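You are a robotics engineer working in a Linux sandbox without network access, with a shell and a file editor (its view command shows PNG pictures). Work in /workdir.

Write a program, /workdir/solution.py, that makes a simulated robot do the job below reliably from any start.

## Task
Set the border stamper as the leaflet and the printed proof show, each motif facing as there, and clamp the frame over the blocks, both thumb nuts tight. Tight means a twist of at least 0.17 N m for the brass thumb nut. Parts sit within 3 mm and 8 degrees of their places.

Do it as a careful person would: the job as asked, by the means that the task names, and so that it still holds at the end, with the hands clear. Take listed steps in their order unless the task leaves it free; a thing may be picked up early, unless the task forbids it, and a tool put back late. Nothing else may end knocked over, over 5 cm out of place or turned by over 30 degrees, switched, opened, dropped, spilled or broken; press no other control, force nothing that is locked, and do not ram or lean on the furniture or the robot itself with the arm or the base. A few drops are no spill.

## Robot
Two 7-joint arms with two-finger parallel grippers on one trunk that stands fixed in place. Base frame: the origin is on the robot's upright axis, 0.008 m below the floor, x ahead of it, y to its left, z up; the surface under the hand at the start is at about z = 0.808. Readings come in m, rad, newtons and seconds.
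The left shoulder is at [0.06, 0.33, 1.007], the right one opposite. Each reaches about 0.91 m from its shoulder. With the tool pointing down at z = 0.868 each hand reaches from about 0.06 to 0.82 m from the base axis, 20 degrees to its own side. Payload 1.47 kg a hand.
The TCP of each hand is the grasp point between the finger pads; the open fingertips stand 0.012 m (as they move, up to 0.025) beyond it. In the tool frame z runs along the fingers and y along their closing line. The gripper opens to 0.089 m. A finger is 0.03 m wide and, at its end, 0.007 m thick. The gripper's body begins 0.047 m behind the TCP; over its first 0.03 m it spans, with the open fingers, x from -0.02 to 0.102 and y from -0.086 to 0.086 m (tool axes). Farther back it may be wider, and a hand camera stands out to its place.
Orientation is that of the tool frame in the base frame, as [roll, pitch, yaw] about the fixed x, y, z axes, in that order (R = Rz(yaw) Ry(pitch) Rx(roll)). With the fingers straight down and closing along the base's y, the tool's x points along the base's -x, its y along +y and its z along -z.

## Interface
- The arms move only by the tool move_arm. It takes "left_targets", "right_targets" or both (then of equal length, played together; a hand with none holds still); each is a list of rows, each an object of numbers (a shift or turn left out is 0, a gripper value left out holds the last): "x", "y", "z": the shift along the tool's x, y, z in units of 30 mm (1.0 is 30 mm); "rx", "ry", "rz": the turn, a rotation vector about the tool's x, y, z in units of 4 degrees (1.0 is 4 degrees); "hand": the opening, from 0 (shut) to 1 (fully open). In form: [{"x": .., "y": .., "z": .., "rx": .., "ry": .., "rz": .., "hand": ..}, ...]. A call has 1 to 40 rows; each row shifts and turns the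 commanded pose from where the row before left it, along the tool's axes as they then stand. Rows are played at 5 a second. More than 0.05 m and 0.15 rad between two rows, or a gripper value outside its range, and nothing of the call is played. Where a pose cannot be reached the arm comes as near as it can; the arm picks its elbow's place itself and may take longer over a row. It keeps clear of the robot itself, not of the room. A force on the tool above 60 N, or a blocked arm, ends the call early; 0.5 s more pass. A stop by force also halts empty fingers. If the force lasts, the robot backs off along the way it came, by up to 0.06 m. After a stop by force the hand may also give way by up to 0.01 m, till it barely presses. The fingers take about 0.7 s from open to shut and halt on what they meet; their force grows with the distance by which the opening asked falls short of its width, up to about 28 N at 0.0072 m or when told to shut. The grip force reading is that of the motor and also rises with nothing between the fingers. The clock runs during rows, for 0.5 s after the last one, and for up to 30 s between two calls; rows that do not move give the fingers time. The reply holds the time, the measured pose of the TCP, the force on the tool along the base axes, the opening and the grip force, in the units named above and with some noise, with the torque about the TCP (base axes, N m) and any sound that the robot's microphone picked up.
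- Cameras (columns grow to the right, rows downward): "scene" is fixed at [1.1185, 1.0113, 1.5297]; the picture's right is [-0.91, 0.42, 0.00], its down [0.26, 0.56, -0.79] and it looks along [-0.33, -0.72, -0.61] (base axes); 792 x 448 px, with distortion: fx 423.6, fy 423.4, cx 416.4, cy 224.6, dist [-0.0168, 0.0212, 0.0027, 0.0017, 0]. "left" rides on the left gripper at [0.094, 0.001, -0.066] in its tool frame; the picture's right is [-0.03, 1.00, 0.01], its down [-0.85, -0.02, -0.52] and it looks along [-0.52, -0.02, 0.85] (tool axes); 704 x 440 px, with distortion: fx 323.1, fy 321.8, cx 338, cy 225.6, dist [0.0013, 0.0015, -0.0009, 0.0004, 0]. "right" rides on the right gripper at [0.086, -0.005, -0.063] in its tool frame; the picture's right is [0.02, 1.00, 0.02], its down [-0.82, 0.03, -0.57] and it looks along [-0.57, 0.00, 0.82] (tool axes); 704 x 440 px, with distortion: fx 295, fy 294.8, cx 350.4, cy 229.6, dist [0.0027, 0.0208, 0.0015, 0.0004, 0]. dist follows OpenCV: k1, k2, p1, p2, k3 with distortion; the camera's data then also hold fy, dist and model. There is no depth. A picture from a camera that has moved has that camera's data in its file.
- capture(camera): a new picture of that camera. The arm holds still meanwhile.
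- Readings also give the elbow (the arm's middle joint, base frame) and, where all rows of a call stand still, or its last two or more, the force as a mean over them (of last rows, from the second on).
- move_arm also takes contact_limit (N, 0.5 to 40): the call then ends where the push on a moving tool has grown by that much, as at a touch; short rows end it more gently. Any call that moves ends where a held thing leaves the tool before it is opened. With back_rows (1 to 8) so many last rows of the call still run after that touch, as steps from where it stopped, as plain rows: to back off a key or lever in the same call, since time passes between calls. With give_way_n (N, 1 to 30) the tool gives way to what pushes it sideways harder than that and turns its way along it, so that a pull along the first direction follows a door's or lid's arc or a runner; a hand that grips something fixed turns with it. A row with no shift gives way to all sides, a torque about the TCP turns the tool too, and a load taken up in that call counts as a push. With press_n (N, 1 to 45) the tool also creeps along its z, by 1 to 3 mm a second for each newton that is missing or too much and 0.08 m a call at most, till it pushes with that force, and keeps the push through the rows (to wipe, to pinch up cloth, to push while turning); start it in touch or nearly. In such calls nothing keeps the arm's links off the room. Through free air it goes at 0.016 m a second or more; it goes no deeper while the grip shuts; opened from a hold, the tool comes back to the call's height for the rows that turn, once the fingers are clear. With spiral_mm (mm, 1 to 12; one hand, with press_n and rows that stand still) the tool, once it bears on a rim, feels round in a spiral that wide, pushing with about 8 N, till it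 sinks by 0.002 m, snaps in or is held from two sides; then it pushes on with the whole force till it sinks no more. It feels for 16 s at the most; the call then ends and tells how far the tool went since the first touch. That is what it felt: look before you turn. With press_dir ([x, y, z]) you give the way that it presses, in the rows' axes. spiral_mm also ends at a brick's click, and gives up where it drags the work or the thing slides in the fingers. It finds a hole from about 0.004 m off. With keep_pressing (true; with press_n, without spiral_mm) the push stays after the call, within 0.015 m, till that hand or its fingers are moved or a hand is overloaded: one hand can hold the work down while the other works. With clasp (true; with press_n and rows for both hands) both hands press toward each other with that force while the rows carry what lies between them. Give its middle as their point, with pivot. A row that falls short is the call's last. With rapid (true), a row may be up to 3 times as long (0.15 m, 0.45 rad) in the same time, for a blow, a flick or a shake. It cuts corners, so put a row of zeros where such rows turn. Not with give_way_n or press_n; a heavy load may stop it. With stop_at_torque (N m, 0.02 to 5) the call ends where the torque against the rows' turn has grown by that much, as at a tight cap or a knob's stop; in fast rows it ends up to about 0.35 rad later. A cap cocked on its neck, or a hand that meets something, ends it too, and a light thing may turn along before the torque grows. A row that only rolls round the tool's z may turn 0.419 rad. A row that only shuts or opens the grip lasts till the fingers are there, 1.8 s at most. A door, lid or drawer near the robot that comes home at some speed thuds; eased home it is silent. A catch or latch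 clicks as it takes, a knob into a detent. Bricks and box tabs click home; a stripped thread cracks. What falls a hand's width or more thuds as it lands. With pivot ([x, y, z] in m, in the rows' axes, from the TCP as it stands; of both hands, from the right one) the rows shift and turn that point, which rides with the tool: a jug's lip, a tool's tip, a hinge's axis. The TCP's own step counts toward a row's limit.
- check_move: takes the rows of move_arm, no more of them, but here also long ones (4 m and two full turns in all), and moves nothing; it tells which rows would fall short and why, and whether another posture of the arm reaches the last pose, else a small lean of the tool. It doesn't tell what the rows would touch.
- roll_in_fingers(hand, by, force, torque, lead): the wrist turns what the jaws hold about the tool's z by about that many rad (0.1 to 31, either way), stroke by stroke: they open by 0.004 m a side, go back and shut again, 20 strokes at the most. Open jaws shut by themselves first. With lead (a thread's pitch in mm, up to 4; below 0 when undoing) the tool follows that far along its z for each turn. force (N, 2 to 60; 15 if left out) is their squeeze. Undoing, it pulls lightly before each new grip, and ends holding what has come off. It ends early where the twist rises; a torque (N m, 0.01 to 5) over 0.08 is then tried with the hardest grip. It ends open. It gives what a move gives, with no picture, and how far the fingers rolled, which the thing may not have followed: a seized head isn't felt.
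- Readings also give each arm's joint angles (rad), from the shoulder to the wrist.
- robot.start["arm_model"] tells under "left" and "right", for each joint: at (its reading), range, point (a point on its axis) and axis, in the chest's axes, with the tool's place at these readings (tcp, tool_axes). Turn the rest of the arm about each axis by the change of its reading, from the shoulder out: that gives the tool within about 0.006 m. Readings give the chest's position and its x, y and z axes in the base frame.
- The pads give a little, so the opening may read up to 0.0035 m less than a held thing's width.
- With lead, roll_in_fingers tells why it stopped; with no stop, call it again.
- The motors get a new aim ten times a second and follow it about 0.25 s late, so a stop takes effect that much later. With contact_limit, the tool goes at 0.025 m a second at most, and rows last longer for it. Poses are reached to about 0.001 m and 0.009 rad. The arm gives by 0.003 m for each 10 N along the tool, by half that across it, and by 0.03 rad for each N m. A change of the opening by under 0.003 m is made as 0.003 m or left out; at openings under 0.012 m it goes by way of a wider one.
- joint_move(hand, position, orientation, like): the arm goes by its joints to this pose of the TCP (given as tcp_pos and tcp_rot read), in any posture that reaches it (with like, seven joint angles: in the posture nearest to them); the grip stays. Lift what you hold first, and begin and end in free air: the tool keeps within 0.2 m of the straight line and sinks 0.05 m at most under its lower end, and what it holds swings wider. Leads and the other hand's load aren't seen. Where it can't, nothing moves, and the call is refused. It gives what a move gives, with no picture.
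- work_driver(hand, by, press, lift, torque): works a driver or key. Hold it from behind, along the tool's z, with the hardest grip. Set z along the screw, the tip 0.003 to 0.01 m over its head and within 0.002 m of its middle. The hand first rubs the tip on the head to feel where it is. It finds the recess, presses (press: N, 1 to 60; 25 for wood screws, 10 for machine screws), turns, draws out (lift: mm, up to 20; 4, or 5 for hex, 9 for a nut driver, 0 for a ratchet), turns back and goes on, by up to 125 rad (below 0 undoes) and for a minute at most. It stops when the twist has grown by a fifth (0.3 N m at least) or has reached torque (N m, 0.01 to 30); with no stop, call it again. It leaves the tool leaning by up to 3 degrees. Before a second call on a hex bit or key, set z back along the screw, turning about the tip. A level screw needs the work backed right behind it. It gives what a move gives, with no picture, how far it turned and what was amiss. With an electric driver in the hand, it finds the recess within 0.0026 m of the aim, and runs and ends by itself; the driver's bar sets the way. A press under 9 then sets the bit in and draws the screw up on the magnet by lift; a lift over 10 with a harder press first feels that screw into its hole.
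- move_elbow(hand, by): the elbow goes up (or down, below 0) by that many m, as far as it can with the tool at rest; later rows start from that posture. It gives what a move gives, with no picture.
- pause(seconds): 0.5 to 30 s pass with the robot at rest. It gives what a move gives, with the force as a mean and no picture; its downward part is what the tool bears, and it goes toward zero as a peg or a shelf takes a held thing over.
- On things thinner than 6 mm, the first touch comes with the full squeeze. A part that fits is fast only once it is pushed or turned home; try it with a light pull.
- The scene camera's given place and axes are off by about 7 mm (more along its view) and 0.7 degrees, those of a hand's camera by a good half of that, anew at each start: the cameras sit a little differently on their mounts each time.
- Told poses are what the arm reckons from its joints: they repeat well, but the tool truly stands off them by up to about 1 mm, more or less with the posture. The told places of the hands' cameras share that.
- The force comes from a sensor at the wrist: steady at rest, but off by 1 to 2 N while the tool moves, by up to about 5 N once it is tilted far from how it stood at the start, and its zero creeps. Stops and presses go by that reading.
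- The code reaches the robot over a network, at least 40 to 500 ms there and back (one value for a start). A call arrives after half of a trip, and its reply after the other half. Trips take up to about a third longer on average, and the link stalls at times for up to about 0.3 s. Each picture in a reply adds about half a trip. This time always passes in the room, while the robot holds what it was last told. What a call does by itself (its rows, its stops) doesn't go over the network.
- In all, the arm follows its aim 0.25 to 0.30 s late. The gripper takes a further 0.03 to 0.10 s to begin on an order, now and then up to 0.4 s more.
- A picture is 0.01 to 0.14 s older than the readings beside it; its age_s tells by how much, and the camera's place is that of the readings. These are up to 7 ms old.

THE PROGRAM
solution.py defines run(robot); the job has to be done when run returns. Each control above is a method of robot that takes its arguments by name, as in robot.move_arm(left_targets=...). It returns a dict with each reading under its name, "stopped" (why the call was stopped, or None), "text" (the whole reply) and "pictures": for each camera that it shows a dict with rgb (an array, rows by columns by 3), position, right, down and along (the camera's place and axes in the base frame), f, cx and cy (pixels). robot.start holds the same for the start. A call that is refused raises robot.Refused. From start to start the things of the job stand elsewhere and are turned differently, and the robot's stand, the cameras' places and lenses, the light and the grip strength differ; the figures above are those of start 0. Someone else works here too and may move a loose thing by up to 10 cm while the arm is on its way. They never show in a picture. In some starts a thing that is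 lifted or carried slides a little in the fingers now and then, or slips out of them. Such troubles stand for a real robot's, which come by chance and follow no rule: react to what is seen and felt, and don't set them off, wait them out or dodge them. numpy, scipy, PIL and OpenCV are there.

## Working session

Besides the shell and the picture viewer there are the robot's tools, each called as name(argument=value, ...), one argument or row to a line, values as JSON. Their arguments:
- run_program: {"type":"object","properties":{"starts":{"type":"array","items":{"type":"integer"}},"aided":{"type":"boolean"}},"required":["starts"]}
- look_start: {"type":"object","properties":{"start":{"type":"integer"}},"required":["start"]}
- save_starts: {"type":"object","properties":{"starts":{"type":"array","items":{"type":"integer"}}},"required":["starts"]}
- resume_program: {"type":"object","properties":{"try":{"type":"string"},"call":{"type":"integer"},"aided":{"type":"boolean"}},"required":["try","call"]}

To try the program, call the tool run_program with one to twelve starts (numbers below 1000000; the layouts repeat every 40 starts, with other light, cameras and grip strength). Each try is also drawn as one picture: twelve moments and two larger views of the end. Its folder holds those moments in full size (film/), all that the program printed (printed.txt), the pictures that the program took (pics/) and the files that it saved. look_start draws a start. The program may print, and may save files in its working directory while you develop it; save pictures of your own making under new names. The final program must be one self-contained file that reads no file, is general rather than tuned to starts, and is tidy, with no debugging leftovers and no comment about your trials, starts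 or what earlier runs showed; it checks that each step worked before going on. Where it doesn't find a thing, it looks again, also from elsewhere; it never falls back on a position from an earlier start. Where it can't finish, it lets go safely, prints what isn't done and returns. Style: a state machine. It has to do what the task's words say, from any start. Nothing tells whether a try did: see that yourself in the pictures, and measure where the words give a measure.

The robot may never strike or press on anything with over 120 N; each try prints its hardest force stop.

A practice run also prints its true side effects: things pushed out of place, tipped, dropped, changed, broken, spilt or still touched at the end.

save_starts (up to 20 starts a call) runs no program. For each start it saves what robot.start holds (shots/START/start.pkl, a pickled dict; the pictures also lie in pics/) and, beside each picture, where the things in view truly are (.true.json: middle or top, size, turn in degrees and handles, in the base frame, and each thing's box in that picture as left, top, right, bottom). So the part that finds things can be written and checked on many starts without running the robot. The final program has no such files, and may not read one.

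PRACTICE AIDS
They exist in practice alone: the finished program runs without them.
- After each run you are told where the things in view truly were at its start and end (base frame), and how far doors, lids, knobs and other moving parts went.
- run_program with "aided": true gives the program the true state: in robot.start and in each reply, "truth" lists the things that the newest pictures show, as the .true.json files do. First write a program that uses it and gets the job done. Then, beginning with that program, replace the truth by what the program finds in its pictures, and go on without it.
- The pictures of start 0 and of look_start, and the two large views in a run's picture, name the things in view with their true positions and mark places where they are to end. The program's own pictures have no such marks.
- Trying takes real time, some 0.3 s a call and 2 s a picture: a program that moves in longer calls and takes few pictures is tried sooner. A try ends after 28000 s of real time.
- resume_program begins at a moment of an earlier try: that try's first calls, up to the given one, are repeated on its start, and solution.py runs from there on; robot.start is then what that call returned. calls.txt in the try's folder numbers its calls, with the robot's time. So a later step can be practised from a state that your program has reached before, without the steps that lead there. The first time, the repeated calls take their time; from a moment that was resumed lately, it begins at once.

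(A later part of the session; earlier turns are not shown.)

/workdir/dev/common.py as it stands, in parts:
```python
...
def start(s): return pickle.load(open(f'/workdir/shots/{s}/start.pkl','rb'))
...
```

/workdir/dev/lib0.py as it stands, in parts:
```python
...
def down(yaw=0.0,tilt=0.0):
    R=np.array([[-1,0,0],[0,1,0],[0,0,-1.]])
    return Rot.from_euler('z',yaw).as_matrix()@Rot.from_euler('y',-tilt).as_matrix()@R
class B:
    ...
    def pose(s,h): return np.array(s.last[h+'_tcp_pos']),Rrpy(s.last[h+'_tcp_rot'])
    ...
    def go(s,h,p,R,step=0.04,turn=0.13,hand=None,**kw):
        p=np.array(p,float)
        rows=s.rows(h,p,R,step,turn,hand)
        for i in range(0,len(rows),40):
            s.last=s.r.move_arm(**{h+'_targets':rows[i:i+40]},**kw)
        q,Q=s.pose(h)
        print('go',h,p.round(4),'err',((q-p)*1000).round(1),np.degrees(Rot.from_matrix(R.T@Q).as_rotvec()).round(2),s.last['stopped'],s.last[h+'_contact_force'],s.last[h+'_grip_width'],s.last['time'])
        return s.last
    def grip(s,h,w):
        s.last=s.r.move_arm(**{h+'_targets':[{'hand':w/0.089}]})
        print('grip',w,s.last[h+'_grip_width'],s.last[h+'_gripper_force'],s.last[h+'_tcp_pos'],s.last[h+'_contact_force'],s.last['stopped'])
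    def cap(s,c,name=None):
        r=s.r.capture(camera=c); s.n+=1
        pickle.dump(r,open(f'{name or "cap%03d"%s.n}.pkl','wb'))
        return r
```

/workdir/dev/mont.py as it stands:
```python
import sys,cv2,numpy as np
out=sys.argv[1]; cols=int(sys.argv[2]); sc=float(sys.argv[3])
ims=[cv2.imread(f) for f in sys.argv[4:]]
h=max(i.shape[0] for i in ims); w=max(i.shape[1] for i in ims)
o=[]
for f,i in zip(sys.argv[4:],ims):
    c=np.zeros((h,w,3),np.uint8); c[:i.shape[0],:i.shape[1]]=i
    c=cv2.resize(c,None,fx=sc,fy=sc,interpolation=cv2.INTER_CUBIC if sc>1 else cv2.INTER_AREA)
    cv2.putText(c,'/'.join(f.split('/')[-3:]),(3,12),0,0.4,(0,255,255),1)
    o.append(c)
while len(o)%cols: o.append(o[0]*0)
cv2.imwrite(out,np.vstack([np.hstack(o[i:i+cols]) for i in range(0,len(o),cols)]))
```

View /workdir/view/a.png

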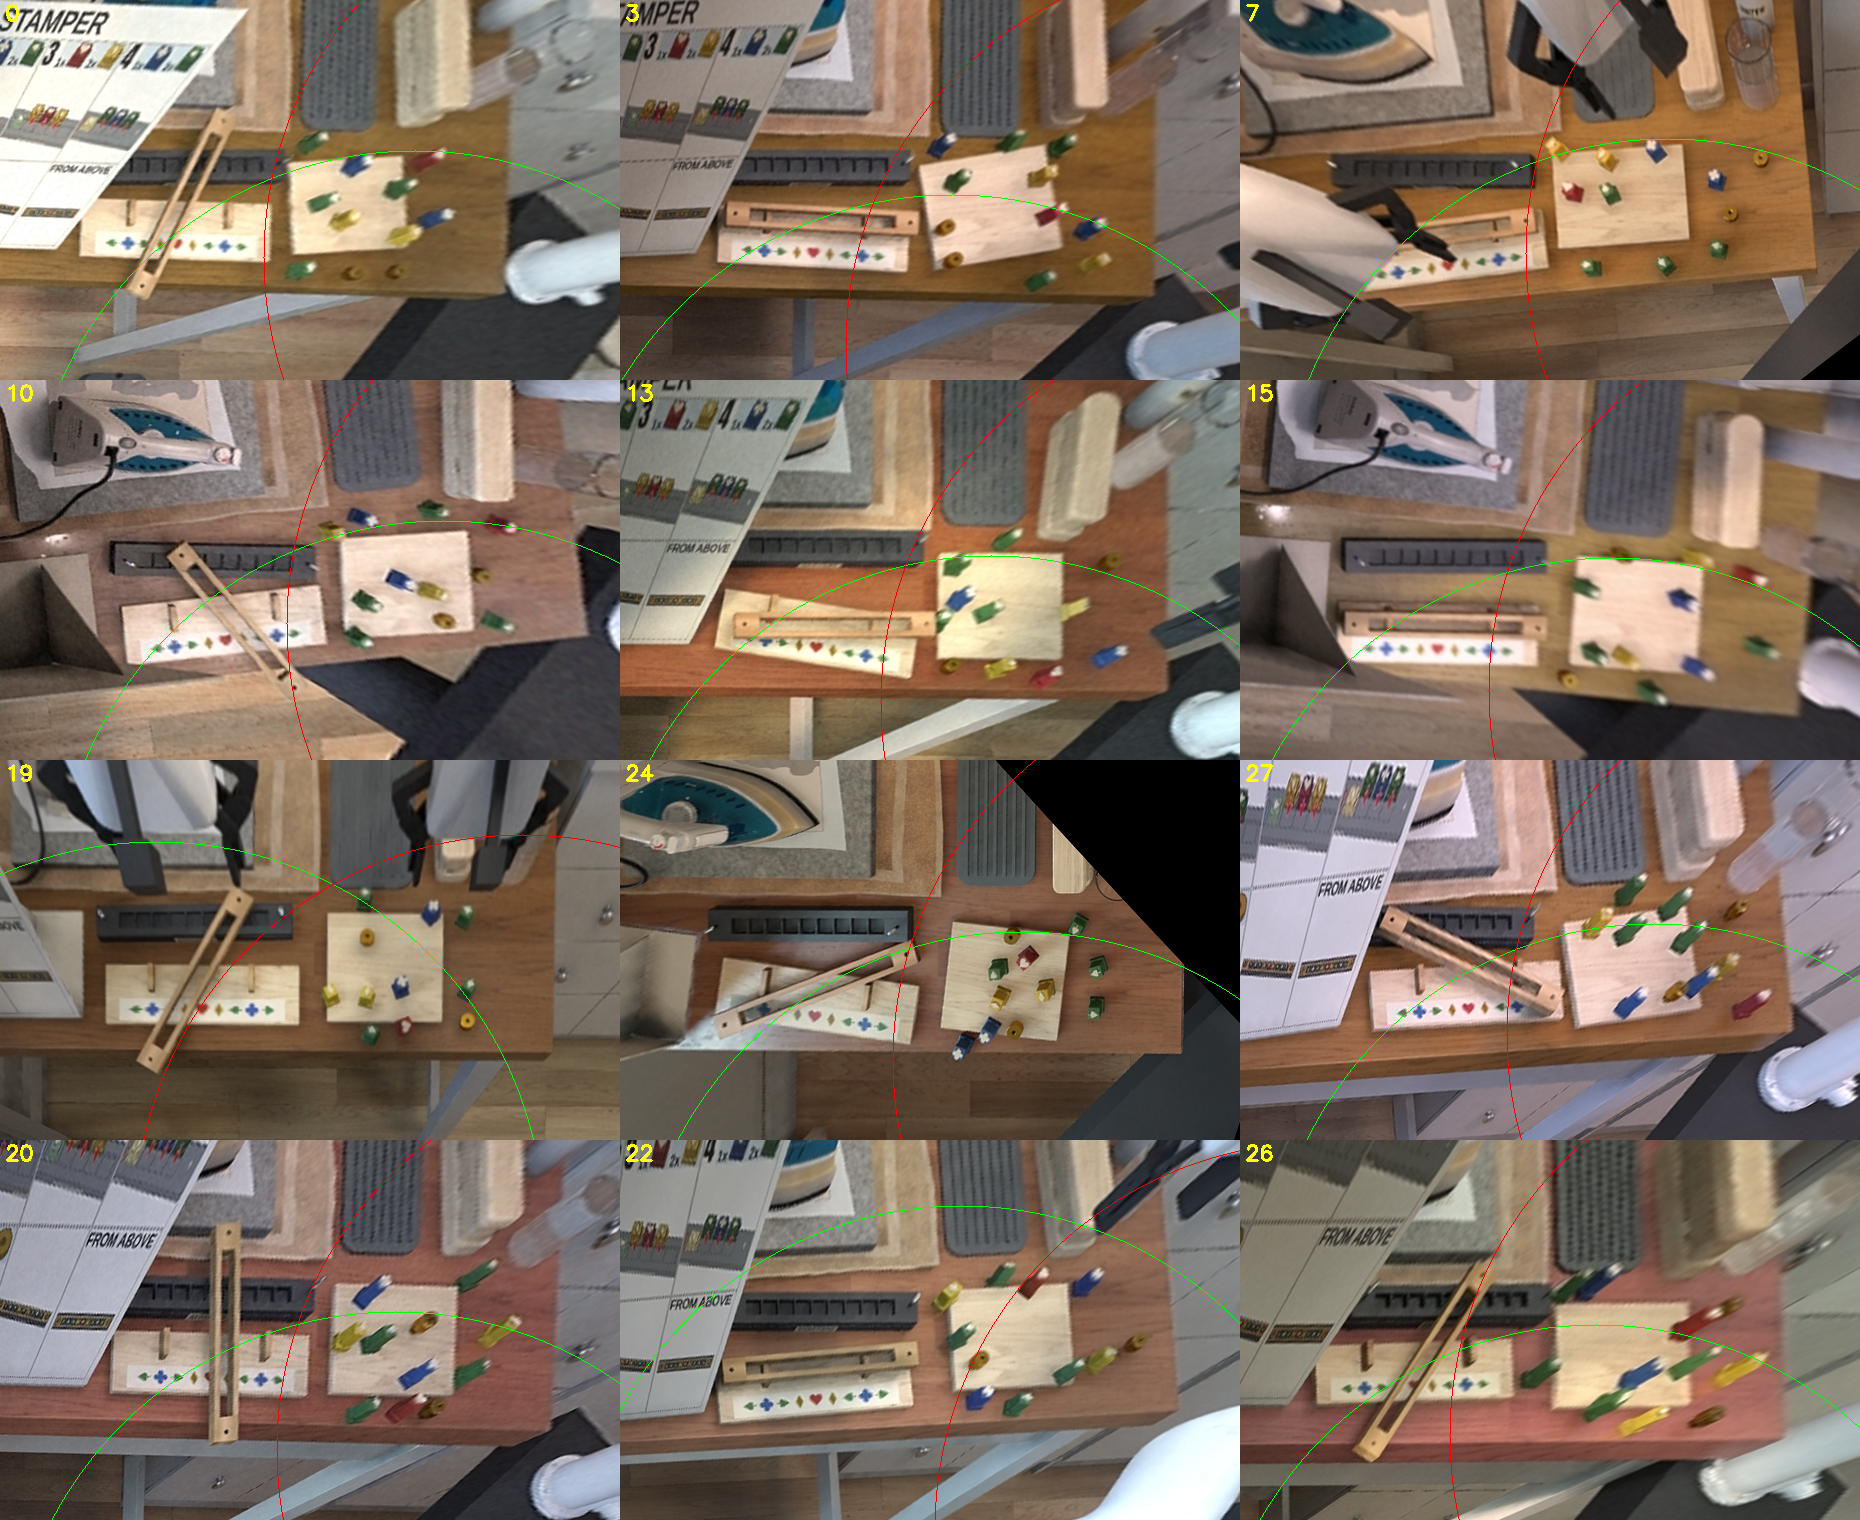

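run_program(
  starts=[25],
  aided=true,
)

```text
start 25: the program ran to its end; ended at 33 s after 23 calls; force stops 0; side effects: none; picture: runs/005_start25/film.png
truly, at the start (base frame, m): stamper bed middle [0.425, 0.547, 0.817], turned -88.0 degrees; green leaf block middle [0.335, 0.051, 0.811], turned 65.0 degrees; blue flower block middle [0.265, 0.18, 0.811], turned 178.0 degrees; green leaf block middle [0.26, 0.135, 0.811], turned -133.0 degrees; yellow diamond block middle [0.389, 0.229, 0.819], turned 179.0 degrees; red heart block middle [0.433, 0.291, 0.819], turned -135.0 degrees; yellow diamond block middle [0.491, 0.219, 0.815], turned 93.0 degrees; green leaf block middle [0.256, 0.257, 0.811], turned 72.0 degrees; blue flower block middle [0.453, 0.175, 0.819], turned -94.0 degrees; green leaf block middle [0.453, 0.126, 0.819], turned -133.0 degrees; clamp frame middle [0.341, 0.55, 0.819], turned -89.0 degrees; brass thumb nut middle [0.434, 0.065, 0.807], turned 14.0 degrees; brass thumb nut middle [0.478, 0.333, 0.811], turned 172.0 degrees; proof board middle [0.316, 0.549, 0.807], turned -89.0 degrees; spray button middle [0.657, 0.608, 0.942], slid to -0.0 (shut 0.0, open 0.005); filler flap middle [0.655, 0.596, 0.913], turned to 0.0 degrees (shut 0.0, open 125.0)
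truly, at the end (base frame, m): stamper bed middle [0.421, 0.546, 0.817], turned -88.0 degrees; green leaf block middle [0.335, 0.051, 0.811], turned 65.0 degrees; blue flower block middle [0.265, 0.18, 0.811], turned 178.0 degrees; green leaf block middle [0.26, 0.135, 0.811], turned -133.0 degrees; yellow diamond block middle [0.389, 0.229, 0.819], turned 179.0 degrees; red heart block middle [0.433, 0.291, 0.819], turned -135.0 degrees; yellow diamond block middle [0.491, 0.219, 0.815], turned 93.0 degrees; blue flower block middle [0.453, 0.175, 0.819], turned -94.0 degrees; green leaf block middle [0.453, 0.126, 0.819], turned -133.0 degrees; clamp frame middle [0.341, 0.55, 0.819], turned -89.0 degrees; brass thumb nut middle [0.434, 0.065, 0.807], turned 14.0 degrees; brass thumb nut middle [0.478, 0.333, 0.811], turned 172.0 degrees; proof board middle [0.316, 0.549, 0.807], turned -89.0 degrees; spray button middle [0.657, 0.608, 0.942], slid to -0.0 (shut 0.0, open 0.005); steam dial middle [0.661, 0.627, 0.945], turned to 0.0 degrees (shut 0.0, open 120.0); heat dial middle [0.673, 0.685, 0.884], turned to 0.0 degrees (shut 0.0, open 270.0)
truly, parts that move: spray button slides from 0 (shut) to 5 (open) mm: -0 at the start, -0 to -0 on the way, -0 at the end; filler flap turns from 0 (shut) to 125 (open) degrees: 0 at the start, 0 to 0 on the way, 0 at the end; heat dial turns from 0 (shut) to 270 (open) degrees: 0 at the start, 0 to 0 on the way, 0 at the end; steam dial turns from 0 (shut) to 120 (open) degrees: 0 at the start, 0 to 0 on the way, 0 at the end
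go right [ 0.3 -0.4  1.1] err [-0.1 -0.5 -0.2] [-0.21 -0.11  0.03] None [0.1, 0.2, -0.2] 0.0887 3.2
go left [0.4608 0.6683 0.859 ] err [0.7 0.6 1.1] [0.01 0.11 0.02] None [0.6, -0.8, -0.3] 0.0887 5.7
go left [0.465  0.5484 0.859 ] err [-0.8  0.  -1. ] [-0.04 -0.06 -0.08] None [0.4, -0.7, -1.0] 0.0887 7.8
go left [0.4692 0.4285 0.859 ] err [-0.6 -0.2 -0.1] [ 0.07  0.06 -0.08] None [0.3, -1.0, -0.6] 0.0887 10.0
go left [0.4292 0.4271 0.859 ] err [ 0.  -0.1  0.4] [ 0.3  -0.06  0.17] None [-0.1, 0.3, 0.5] 0.0887 13.0
go left [0.425 0.547 0.859] err [-0.4  0.1  0.1] [-0.2  -0.17  0.02] None [-0.3, 0.1, 0.3] 0.0887 15.2
go left [0.425 0.547 0.899] err [ 0.5 -0.4  0.5] [-0.09 -0.    0.1 ] None [0.1, 0.0, 0.0] 0.0887 19.1
go left [0.425 0.547 0.821] err [-0.8  1.  -0.5] [ 0.02 -0.11 -0.07] None [0.4, 0.0, -0.1] 0.0887 22.0
grip 0.0 0.056 28.8 [0.4243, 0.5478, 0.821] [-0.1, -0.5, 3.6] None
go left [0.425 0.547 0.849] err [ -3.2  -0.8 -27.8] [0.02 0.   0.04] stopped in row 5 (left hand): the force on the tool changed by as much as was asked; the commanded pose now lies on the row's line, as far along as the tool got [0.7, 0.0, -6.1] 0.056 26.8
[1.6, 1.9, -3.2] [0.34, -0.29, 0.19]
[{'name': 'stamper bed', 'centre': [0.421, 0.546, 0.817], 'size': [0.35, 0.056, 0.035], 'yaw': -88.0, 'tilt': 0, 'foot_top_z': [0.799, 0.834]}]
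grip 0.089 0.0887 0.1 [0.4216, 0.5461, 0.8212] [0.0, 0.0, -0.2] None
go left [0.4216 0.5461 0.9212] err [-0.3 -0.6  0.8] [ 0.21 -0.   -0.07] None [0.4, 0.0, 0.0] 0.0887 32.4
```

```bash
cd /workdir/runs/005_start25; python3 /workdir/dev/mont.py /workdir/view/a.png 2 1.2 $(ls pics/*left.png | tail -9| head -8); cd /workdir
cat dev/lib0.py > solution.py; cat >> solution.py <<'E'
def run(robot):
    b=B(robot)
    T=robot.start['truth']
    bed=[t for t in T if t['name']=='stamper bed'][0]
    c=np.array(bed['centre']); z0=bed['foot_top_z'][0]
    a=np.radians(bed['yaw']);u=np.array([np.cos(a),np.sin(a),0]);v=np.array([-u[1],u[0],0])
    c[2]=z0
    Z=np.array([0,0,1.])
    R=down(a)
    b.go('right',[0.3,-0.4,1.1],down())
    # finger length by opening
    p=np.array([0.25,0.33,z0])
    b.go('left',p+Z*0.08,R)
    for w in (0.089,0.07,0.056,0.042,0.03,0.02,0.0):
        b.grip('left',w)
        b.go('left',p+Z*0.03,R,step=0.01)
        b.go('left',p+Z*0.005,R,step=0.001,contact_limit=3)
        print('W',w,b.pose('left')[0][2]-z0,b.last['left_contact_force'])
        b.go('left',p+Z*0.035,R,step=0.01)
    b.go('left',p+Z*0.1,R,hand=0.85)
    b.go('left',c+Z*0.1,R)
    b.go('left',c+Z*0.026,R,step=0.01)
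    b.grip('left',0.0)
    b.go('left',c+Z*0.06,R,step=0.003)
    r=robot.pause(seconds=1);print(r['left_contact_force'],r['left_wrist_torque'])
    r=b.cap('left'); print([t for t in r['truth'] if t['name']=='stamper bed'])
    b.go('left',c+Z*0.07-v*0.14,R,step=0.01)
    r=b.cap('left'); print([t for t in r['truth'] if t['name']=='stamper bed'])
    b.go('left',c+Z*0.02-v*0.14,R,step=0.003,contact_limit=8)
    b.grip('left',0.066)
    b.go('left',b.pose('left')[0]+Z*0.1,R); b.cap('left')
E
```

```text
(no output)
```

View /workdir/view/a.png

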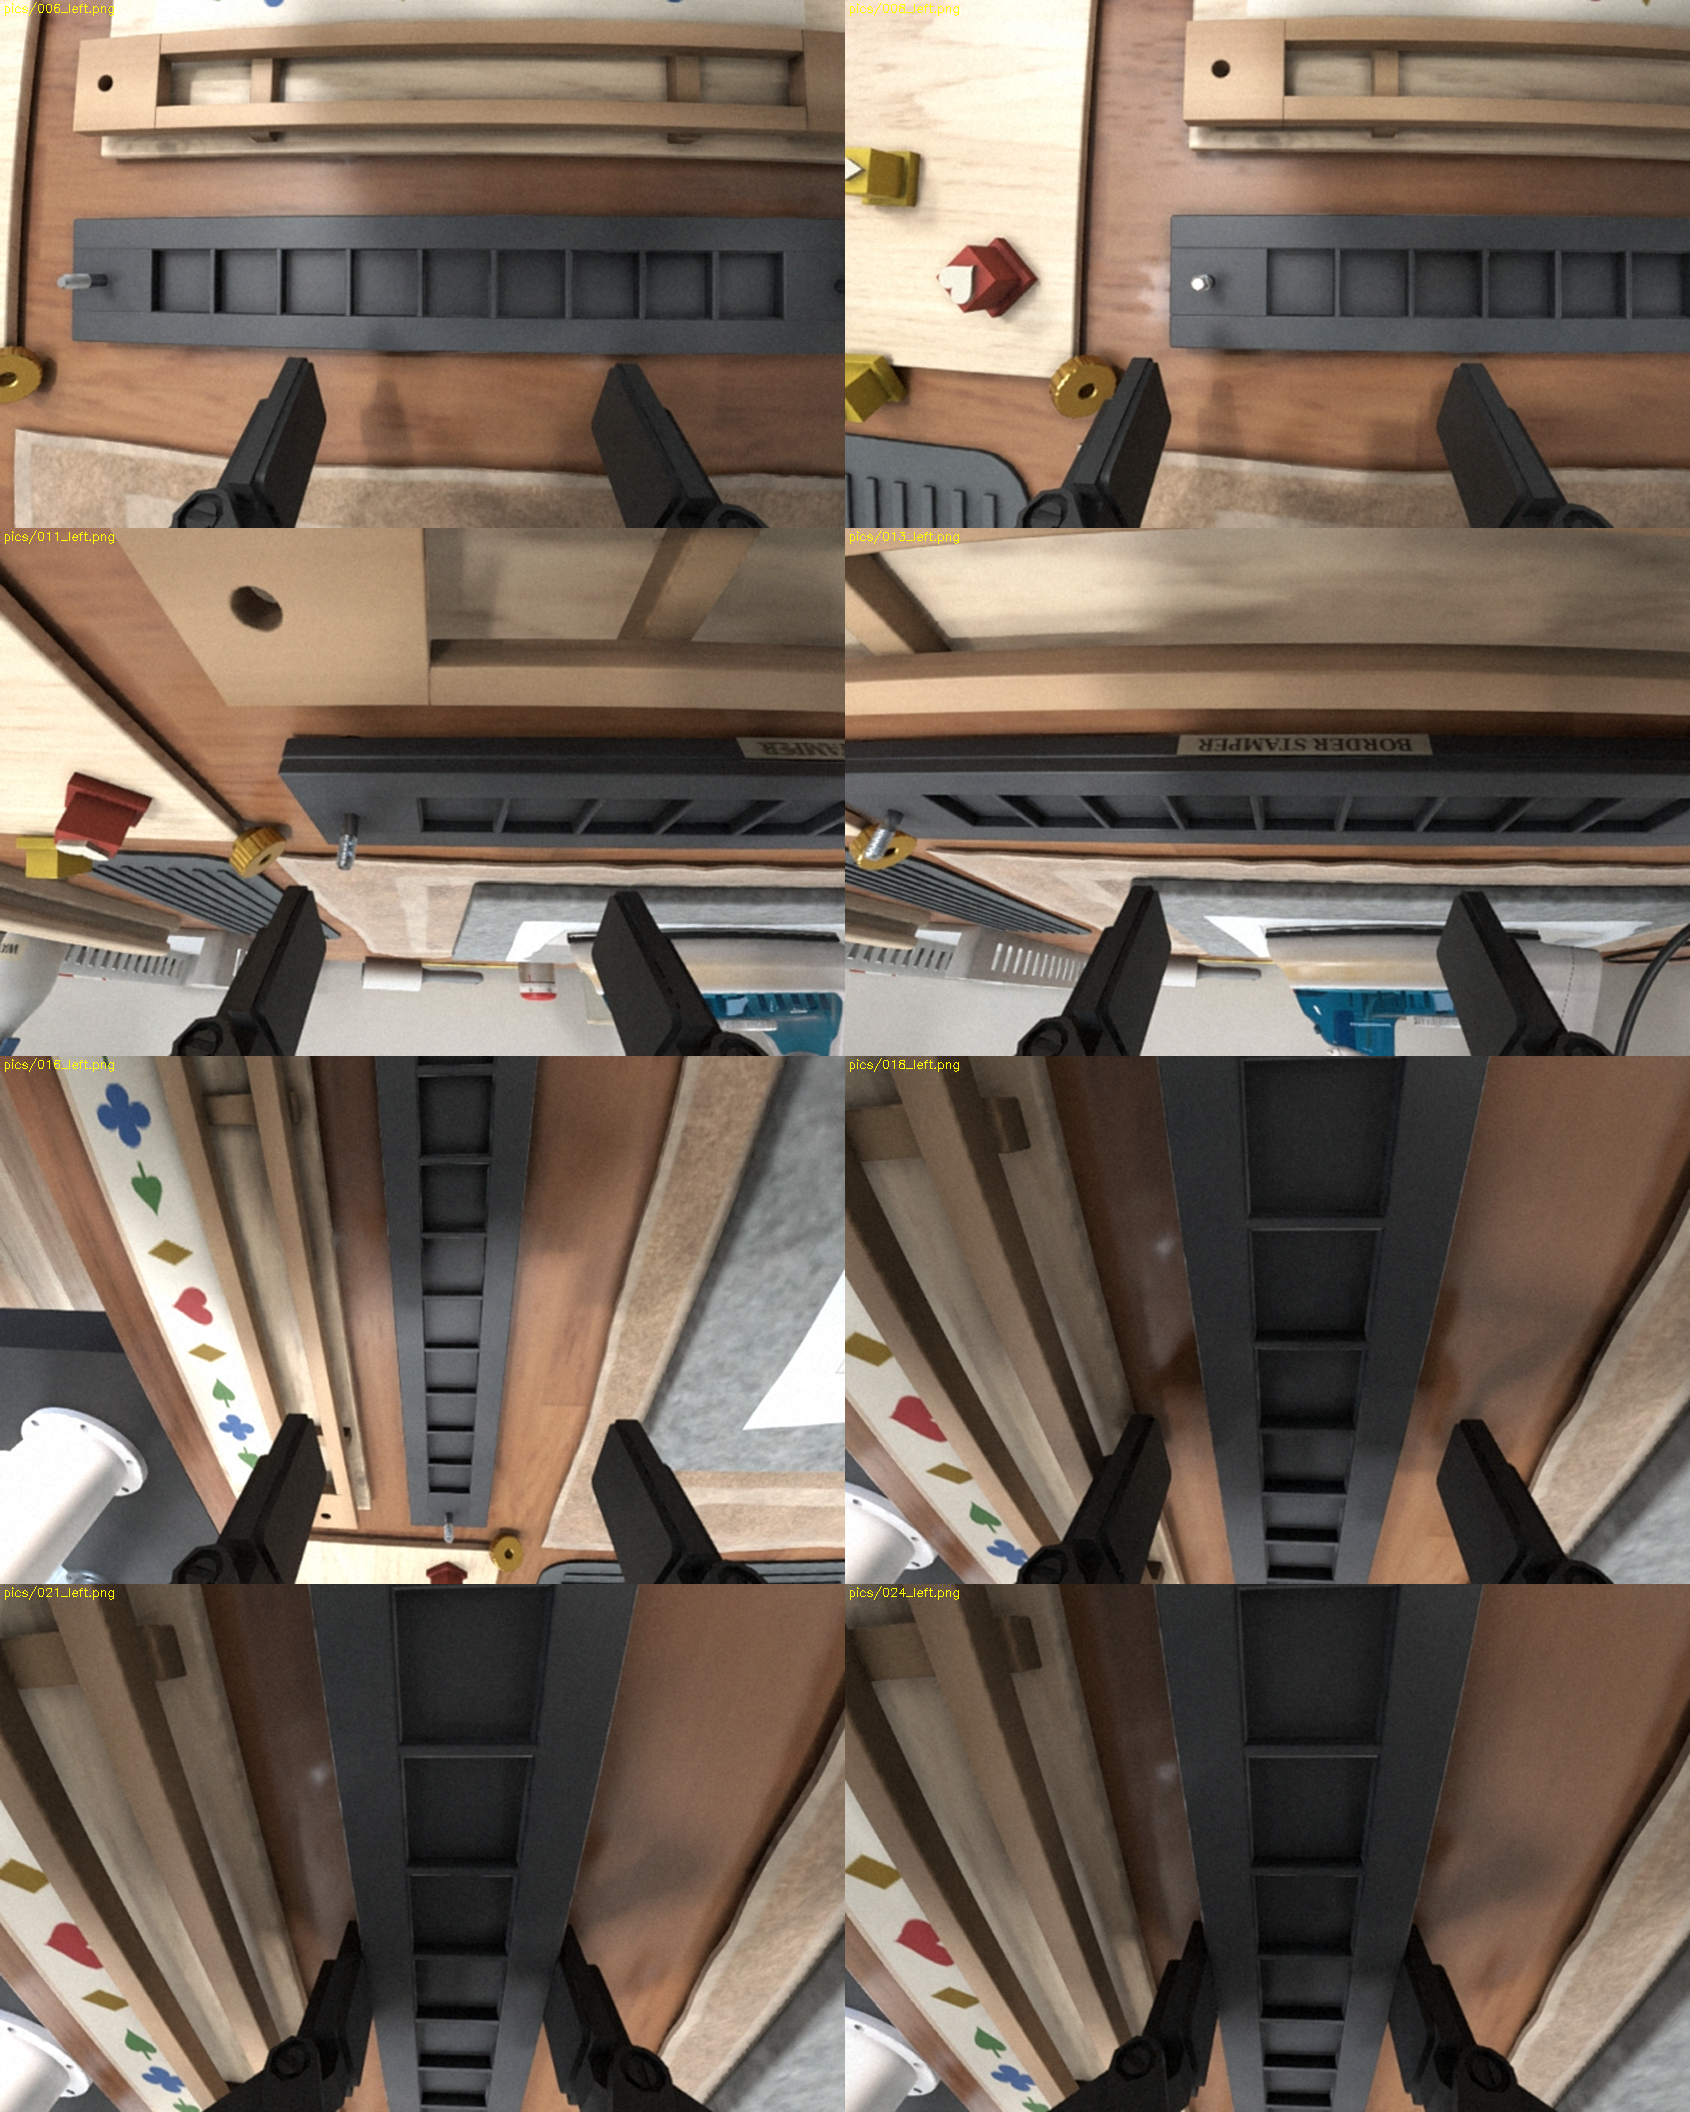

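run_program(
  starts=[25],
  aided=true,
)

```text
start 25: the program ran to its end; ended at 76 s after 43 calls; force stops 0; side effects: none; picture: runs/006_start25/film.png
truly, at the start (base frame, m): stamper bed middle [0.425, 0.547, 0.817], turned -88.0 degrees; green leaf block middle [0.335, 0.051, 0.811], turned 65.0 degrees; blue flower block middle [0.265, 0.18, 0.811], turned 178.0 degrees; green leaf block middle [0.26, 0.135, 0.811], turned -133.0 degrees; yellow diamond block middle [0.389, 0.229, 0.819], turned 179.0 degrees; red heart block middle [0.433, 0.291, 0.819], turned -135.0 degrees; yellow diamond block middle [0.491, 0.219, 0.815], turned 93.0 degrees; green leaf block middle [0.256, 0.257, 0.811], turned 72.0 degrees; blue flower block middle [0.453, 0.175, 0.819], turned -94.0 degrees; green leaf block middle [0.453, 0.126, 0.819], turned -133.0 degrees; clamp frame middle [0.341, 0.55, 0.819], turned -89.0 degrees; brass thumb nut middle [0.434, 0.065, 0.807], turned 14.0 degrees; brass thumb nut middle [0.478, 0.333, 0.811], turned 172.0 degrees; proof board middle [0.316, 0.549, 0.807], turned -89.0 degrees; spray button middle [0.657, 0.608, 0.942], slid to -0.0 (shut 0.0, open 0.005); filler flap middle [0.655, 0.596, 0.913], turned to 0.0 degrees (shut 0.0, open 125.0)
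truly, at the end (base frame, m): stamper bed middle [0.285, 0.543, 0.825], turned -88.0 degrees; green leaf block middle [0.335, 0.051, 0.811], turned 65.0 degrees; blue flower block middle [0.265, 0.18, 0.811], turned 178.0 degrees; green leaf block middle [0.26, 0.135, 0.811], turned -133.0 degrees; yellow diamond block middle [0.389, 0.229, 0.819], turned 179.0 degrees; red heart block middle [0.434, 0.291, 0.819], turned -135.0 degrees; yellow diamond block middle [0.491, 0.219, 0.815], turned 92.0 degrees; green leaf block middle [0.256, 0.257, 0.811], turned 72.0 degrees; blue flower block middle [0.453, 0.175, 0.819], turned -94.0 degrees; green leaf block middle [0.453, 0.126, 0.819], turned -133.0 degrees; clamp frame middle [0.347, 0.551, 0.819], turned -88.0 degrees; brass thumb nut middle [0.434, 0.065, 0.807], turned 14.0 degrees; brass thumb nut middle [0.478, 0.333, 0.811], turned 172.0 degrees; proof board middle [0.316, 0.549, 0.807], turned -89.0 degrees; block board middle [0.383, 0.214, 0.804], turned -89.0 degrees; spray button middle [0.657, 0.608, 0.942], slid to -0.0 (shut 0.0, open 0.005)
truly, parts that move: spray button slides from 0 (shut) to 5 (open) mm: -0 at the start, -0 to -0 on the way, -0 at the end; filler flap turns from 0 (shut) to 125 (open) degrees: 0 at the start, 0 to 0 on the way, 0 at the end; steam dial turns from 0 (shut) to 120 (open) degrees: 0 at the start, 0 to 0 on the way, 0 at the end
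[0.1, -0.4, 0.0] 0.0301 38.0
grip 0.02 0.02 0.2 [0.2498, 0.3299, 0.8345] [0.0, 0.0, -0.1] None
go left [0.25  0.33  0.829] err [ 0.   0.  -0.6] [0.09 0.23 0.1 ] None [0.1, 0.0, -0.1] 0.02 40.3
go left [0.25  0.33  0.804] err [ 0.6  0.4 20.5] [0.03 0.23 0.1 ] stopped in row 7 (left hand): the force on the tool changed by as much as was asked; the commanded pose now lies on the row's line, as far along as the tool got [-0.1, 0.1, 0.4] 0.02 42.5
W 0.02 0.025499999999999967 [-0.1, 0.1, 0.4]
go left [0.25  0.33  0.834] err [-0.7 -0.6 -0.1] [-0.09  0.17  0.1 ] None [-0.1, -0.2, -0.2] 0.02 43.5
grip 0.0 0.0 22.9 [0.2492, 0.3293, 0.8337] [0.1, -0.1, -0.4] None
go left [0.25  0.33  0.829] err [0.2 0.5 0.2] [ 0.32 -0.23  0.1 ] None [0.0, -0.1, -0.1] 0.0 45.8
go left [0.25  0.33  0.804] err [ 0.2  0.4 19.6] [ 0.32 -0.23  0.1 ] stopped in row 8 (left hand): the force on the tool changed by as much as was asked; the commanded pose now lies on the row's line, as far along as the tool got [0.0, -0.3, 0.4] 0.0 48.3
W 0.0 0.024599999999999955 [0.0, -0.3, 0.4]
go left [0.25  0.33  0.834] err [0.1 0.5 0.1] [0.03 0.17 0.1 ] None [0.1, -0.3, -0.1] 0.0 49.6
go left [0.25  0.33  0.899] err [-0.9 -0.9  0.7] [-0.49 -0.06 -0.19] None [0.0, 0.0, 0.3] 0.0752 50.8
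go left [0.425 0.547 0.899] err [ 0.2  1.1 -0.6] [-0.03 -0.11 -0.19] None [0.1, -0.2, 0.0] 0.0752 53.3
go left [0.425 0.547 0.825] err [-0.3 -0.3 -0.1] [ 0.09 -0.23 -0.07] None [0.2, -0.2, 0.3] 0.0752 55.8
grip 0.0 0.056 28.2 [0.4247, 0.5466, 0.8245] [2.3, -0.8, 0.7] None
go left [0.425 0.547 0.859] err [-0.5 -0.5  0.6] [0.38 0.29 0.27] None [0.2, 0.0, -16.6] 0.056 61.6
[0.0, -0.1, -16.7] [0.01, 0.0, 0.0]
[{'name': 'stamper bed', 'centre': [0.424, 0.547, 0.852], 'size': [0.35, 0.056, 0.035], 'yaw': -88.0, 'tilt': 1, 'foot_top_z': [0.833, 0.871]}]
go left [0.2851 0.5421 0.869 ] err [ 0.3 -0.  -1.3] [-0.09  0.   -0.07] None [0.2, -0.2, -16.3] 0.056 68.3
[{'name': 'stamper bed', 'centre': [0.285, 0.543, 0.861], 'size': [0.35, 0.056, 0.035], 'yaw': -88.0, 'tilt': 0, 'foot_top_z': [0.843, 0.878]}]
go left [0.2851 0.5421 0.819 ] err [ 0.  -0.  18.1] [-0.49  0.   -0.02] stopped in row 13 (left hand): the force on the tool changed by as much as was asked; the commanded pose now lies on the row's line, as far along as the tool got [-0.4, -0.4, -15.6] 0.056 72.2
grip 0.066 0.0655 0.1 [0.2854, 0.5422, 0.8374] [0.0, -0.2, 0.0] None
go left [0.2854 0.5422 0.9374] err [-0.3 -0.1  0.2] [-0.09 -0.06 -0.13] None [0.1, -0.1, 0.0] 0.0655 75.0
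```

```bash
cd /workdir; grep '^W' runs/006_start25/printed.txt; ls -l --time-style=full-iso runs/006_start25 runs/005_start25 | awk '{print $7,$9}'
cat dev/lib0.py > solution.py; cat >> solution.py <<'E'
def run(robot):
    b=B(robot)
    T=robot.start['truth']
    bed=[t for t in T if t['name']=='stamper bed'][0]
    c=np.array(bed['centre']); z0=bed['foot_top_z'][0]
    a=np.radians(bed['yaw']);u=np.array([np.cos(a),np.sin(a),0]);v=np.array([-u[1],u[0],0])
    c[2]=z0
    Z=np.array([0,0,1.])
    def look(h,p,yaw,tilt,d):
        R=down(yaw,tilt); ax=R@np.array([-0.45,0,0.89])
        b.go(h,p-ax*d-R@np.array([0.09,0,-0.065]),R); b.cap(h)
    b.go('right',[0.3,-0.4,1.1],down())
    for du,yaw,tilt,d in [(0.11,0,-0.5,0.15),(0.11,0.8,0,0.16),(0.11,0,0.6,0.19),(0.11,-0.8,0,0.16),(0,-0.6,-0.3,0.22),(0,0,-0.5,0.22),(0,0.6,-0.3,0.22),(-0.1,0,-0.4,0.16),(-0.1,1.2,0,0.16)]:
        look('left',c+du*u+Z*0.02,yaw,tilt,d)
    for du,yaw,tilt,d in [(-0.07,0,-0.5,0.16),(0,0.5,-0.2,0.22),(0,-0.5,-0.2,0.22),(0.08,0,-0.5,0.16),(0.08,0,0.1,0.18)]:
        look('left',c+du*u-0.125*v+Z*0.02,yaw,tilt,d)
    for p in ([0.478,0.333,0.811],[0.433,0.291,0.825],[0.389,0.229,0.825],[0.453,0.175,0.825],[0.453,0.126,0.825]):
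        for yaw,tilt,d in [(0,-0.4,0.135),(1.2,0.0,0.15),(0,0.5,0.17),(-1.0,0.3,0.16)]:
            look('left',np.array(p),yaw,tilt,d)
    # does the board slide?
    R=down(0)
    b.go('left',[0.35,0.35,0.9],R,hand=0.0)
    b.go('left',[0.35,0.352,z0+0.028],R,step=0.01,contact_limit=4)
    b.go('left',[0.35,0.33,z0+0.028],R,step=0.002,contact_limit=10)
    b.go('left',[0.28,0.35,z0+0.028],R,step=0.004,contact_limit=10)
    b.go('left',[0.28,0.38,z0+0.028],R,step=0.002,contact_limit=10)
    b.go('left',[0.28,0.35,z0+0.1],R,step=0.01,hand=1.0); b.cap('left')
E
```

```text
W 0.089 0.02059999999999995 [-0.7, -0.1, 1.6]
W 0.07 0.027699999999999947 [-0.6, 0.2, 1.0]
W 0.056 0.02939999999999998 [-1.1, 0.5, 1.7]
W 0.042 0.024399999999999977 [-0.2, 0.0, 0.8]
W 0.03 0.0252 [0.1, 0.1, 0.2]
W 0.02 0.025499999999999967 [-0.1, 0.1, 0.4]
W 0.0 0.024599999999999955 [0.0, -0.3, 0.4]
 
 
00:00:00.000000000 calls.txt
18:32:19.317888688 cap001.pkl
18:32:21.527904131 cap002.pkl
18:32:23.809142008 cap003.pkl
18:32:27.253888332 cap004.pkl
18:32:29.513888230 cap005.pkl
18:32:33.234810302 cap006.pkl
18:32:36.034770838 cap007.pkl
18:32:39.751819515 cap008.pkl
18:32:45.489887513 cap009.pkl
18:32:49.845887317 cap010.pkl
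18:33:03.085886723 film
00:00:00.000000000 film.png
18:32:49.812296354 pics
18:32:49.013887355 printed.txt
18:32:13.133960140 solution.py
 
 
 
00:00:00.000000000 calls.txt
18:36:08.483130120 cap001.pkl
18:36:15.542943645 cap002.pkl
18:36:24.467867436 cap003.pkl
18:36:38.185877063 film
00:00:00.000000000 film.png
18:36:24.454379146 pics
18:36:23.617877717 printed.txt
18:35:08.437683770 solution.py
```

run_program(
  starts=[25],
  aided=true,
)

```text
start 25: the program ran to its end; ended at 119 s after 76 calls; force stops 0; side effects: none; picture: runs/007_start25/film.png
truly, at the start (base frame, m): stamper bed middle [0.425, 0.547, 0.817], turned -88.0 degrees; green leaf block middle [0.335, 0.051, 0.811], turned 65.0 degrees; blue flower block middle [0.265, 0.18, 0.811], turned 178.0 degrees; green leaf block middle [0.26, 0.135, 0.811], turned -133.0 degrees; yellow diamond block middle [0.389, 0.229, 0.819], turned 179.0 degrees; red heart block middle [0.433, 0.291, 0.819], turned -135.0 degrees; yellow diamond block middle [0.491, 0.219, 0.815], turned 93.0 degrees; green leaf block middle [0.256, 0.257, 0.811], turned 72.0 degrees; blue flower block middle [0.453, 0.175, 0.819], turned -94.0 degrees; green leaf block middle [0.453, 0.126, 0.819], turned -133.0 degrees; clamp frame middle [0.341, 0.55, 0.819], turned -89.0 degrees; brass thumb nut middle [0.434, 0.065, 0.807], turned 14.0 degrees; brass thumb nut middle [0.478, 0.333, 0.811], turned 172.0 degrees; proof board middle [0.316, 0.549, 0.807], turned -89.0 degrees; spray button middle [0.657, 0.608, 0.942], slid to -0.0 (shut 0.0, open 0.005); filler flap middle [0.655, 0.596, 0.913], turned to 0.0 degrees (shut 0.0, open 125.0)
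truly, at the end (base frame, m): stamper bed middle [0.425, 0.547, 0.817], turned -88.0 degrees; green leaf block middle [0.335, 0.051, 0.811], turned 65.0 degrees; blue flower block middle [0.265, 0.18, 0.811], turned 178.0 degrees; green leaf block middle [0.26, 0.135, 0.811], turned -133.0 degrees; yellow diamond block middle [0.389, 0.228, 0.819], turned 180.0 degrees; red heart block middle [0.433, 0.289, 0.819], turned -135.0 degrees; yellow diamond block middle [0.491, 0.219, 0.815], turned 93.0 degrees; green leaf block middle [0.256, 0.257, 0.811], turned 72.0 degrees; blue flower block middle [0.453, 0.174, 0.819], turned -93.0 degrees; green leaf block middle [0.453, 0.125, 0.819], turned -132.0 degrees; clamp frame middle [0.343, 0.574, 0.819], turned -90.0 degrees; brass thumb nut middle [0.434, 0.065, 0.807], turned 14.0 degrees; brass thumb nut middle [0.478, 0.332, 0.81], turned 173.0 degrees; block board middle [0.383, 0.212, 0.804], turned -89.0 degrees; proof board middle [0.318, 0.573, 0.807], turned -90.0 degrees; silicone iron rest middle [0.673, 0.234, 0.803], turned 1.0 degrees
truly, parts that move: spray button slides from 0 (shut) to 5 (open) mm: -0 at the start, -0 to -0 on the way, -0 at the end; filler flap turns from 0 (shut) to 125 (open) degrees: 0 at the start, 0 to 0 on the way, 0 at the end; steam dial turns from 0 (shut) to 120 (open) degrees: 0 at the start, 0 to 0 on the way, 0 at the end
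.333  0.8932] err [-0.5  0.3 -0.2] [-0.13  0.06 -0.18] None [0.0, 0.2, 0.3] 0.0887 48.3
go left [0.4749 0.3378 0.8903] err [ 0.9 -0.4 -0.6] [0.22 0.11 0.03] None [-0.1, -0.2, -0.1] 0.0887 51.2
go left [0.4814 0.291  0.8644] err [-0.8  0.1 -0.5] [0.17 0.23 0.08] None [0.4, -0.6, -0.6] 0.0887 54.4
go left [0.4412 0.312  0.8935] err [ 9.7 -5.1 -7.1] [-3.22  4.7  16.85] None [0.1, -0.4, -0.2] 0.0887 57.5
go left [0.4035 0.291  0.9072] err [0.1 0.4 0.4] [0.25 0.23 0.08] None [-0.2, 0.2, 0.3] 0.0887 60.7
go left [0.4299 0.2958 0.9043] err [-0.4  0.3  0.6] [-0.06 -0.    0.09] None [-0.2, -0.2, -0.1] 0.0887 63.6
go left [0.4374 0.229  0.8644] err [ 0.9 -0.5  0.1] [-0.17  0.17 -0.08] None [0.2, -0.9, -0.5] 0.0887 66.8
go left [0.3972 0.25   0.8935] err [ 12.7  -5.3 -10.1] [-4.61  6.66 23.05] None [0.3, -0.2, -0.1] 0.0887 69.5
go left [0.3595 0.229  0.9072] err [18.8  5.2 -8.6] [ -3.99  13.26 -16.76] None [-0.2, 0.1, 0.4] 0.0887 72.0
go left [0.3859 0.2338 0.9043] err [ 0.5 -0.4 -0.3] [0.28 0.12 0.25] None [0.0, 0.0, 0.1] 0.0887 75.3
go left [0.5014 0.175  0.8644] err [-0.1  0.5  0.8] [-0.21 -0.34  0.02] None [0.1, -0.6, -0.8] 0.0887 78.6
go left [0.4612 0.196  0.8935] err [ 21.7  -9.4 -15.7] [-7.59 10.73 37.62] None [0.0, -0.2, -0.6] 0.0887 80.9
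go left [0.4235 0.175  0.9072] err [10.7  2.5 -4.9] [-1.25  7.94 -6.02] None [-0.2, 0.4, 0.2] 0.0887 83.4
go left [0.4499 0.1798 0.9043] err [ 0.1  0.1 -0.7] [ 0.23  0.23 -0.3 ] None [-0.2, -0.2, -0.2] 0.0887 86.5
go left [0.5014 0.126  0.8644] err [ 0.6 -0.5  0.7] [-0.02 -0.23 -0.03] None [0.3, -0.4, -0.5] 0.0887 90.0
go left [0.4612 0.147  0.8935] err [ 27.1 -12.8 -19.7] [-9.02 13.38 46.09] None [0.0, -0.3, -0.9] 0.0887 92.1
go left [0.4235 0.126  0.9072] err [12.6  1.3 -5.8] [-1.17  8.91 -4.27] None [-0.2, 0.3, 0.2] 0.0887 94.7
go left [0.4499 0.1308 0.9043] err [-0.7  0.4 -0.4] [ 0.11 -0.29  0.42] None [-0.1, -0.2, -0.3] 0.0887 97.7
go left [0.35 0.35 0.9 ] err [-1.1 -0.9  1.2] [-0.21  0.   -0.49] None [0.1, 0.0, -0.2] 0.0 100.8
go left [0.35  0.352 0.827] err [-0.2  0.   0.1] [-0.32  0.23  0.09] None [0.2, -0.2, 0.0] 0.0 104.6
go left [0.35  0.33  0.827] err [-0.7  0.6  0.5] [0.32 0.   0.03] None [0.0, 1.1, 0.5] 0.0 107.8
go left [0.28  0.35  0.827] err [-1.1 -0.4 -0.3] [-0.09 -0.4   0.15] None [0.1, -0.1, -0.2] 0.0 112.2
go left [0.28  0.38  0.827] err [1.3 0.4 0.1] [0.21 0.4  0.03] None [0.2, -0.9, -0.3] 0.0 116.3
go left [0.28  0.35  0.899] err [-0.8 -0.2  0.1] [ 0.03 -0.   -0.09] None [0.2, -0.2, 0.1] 0.0887 118.8
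```

```bash
cd /workdir/runs/007_start25; python3 /workdir/dev/mont.py /workdir/view/a.png 3 0.9 $(ls pics/*left.png | tail -21| head -12)
```

```text
(no output)
```

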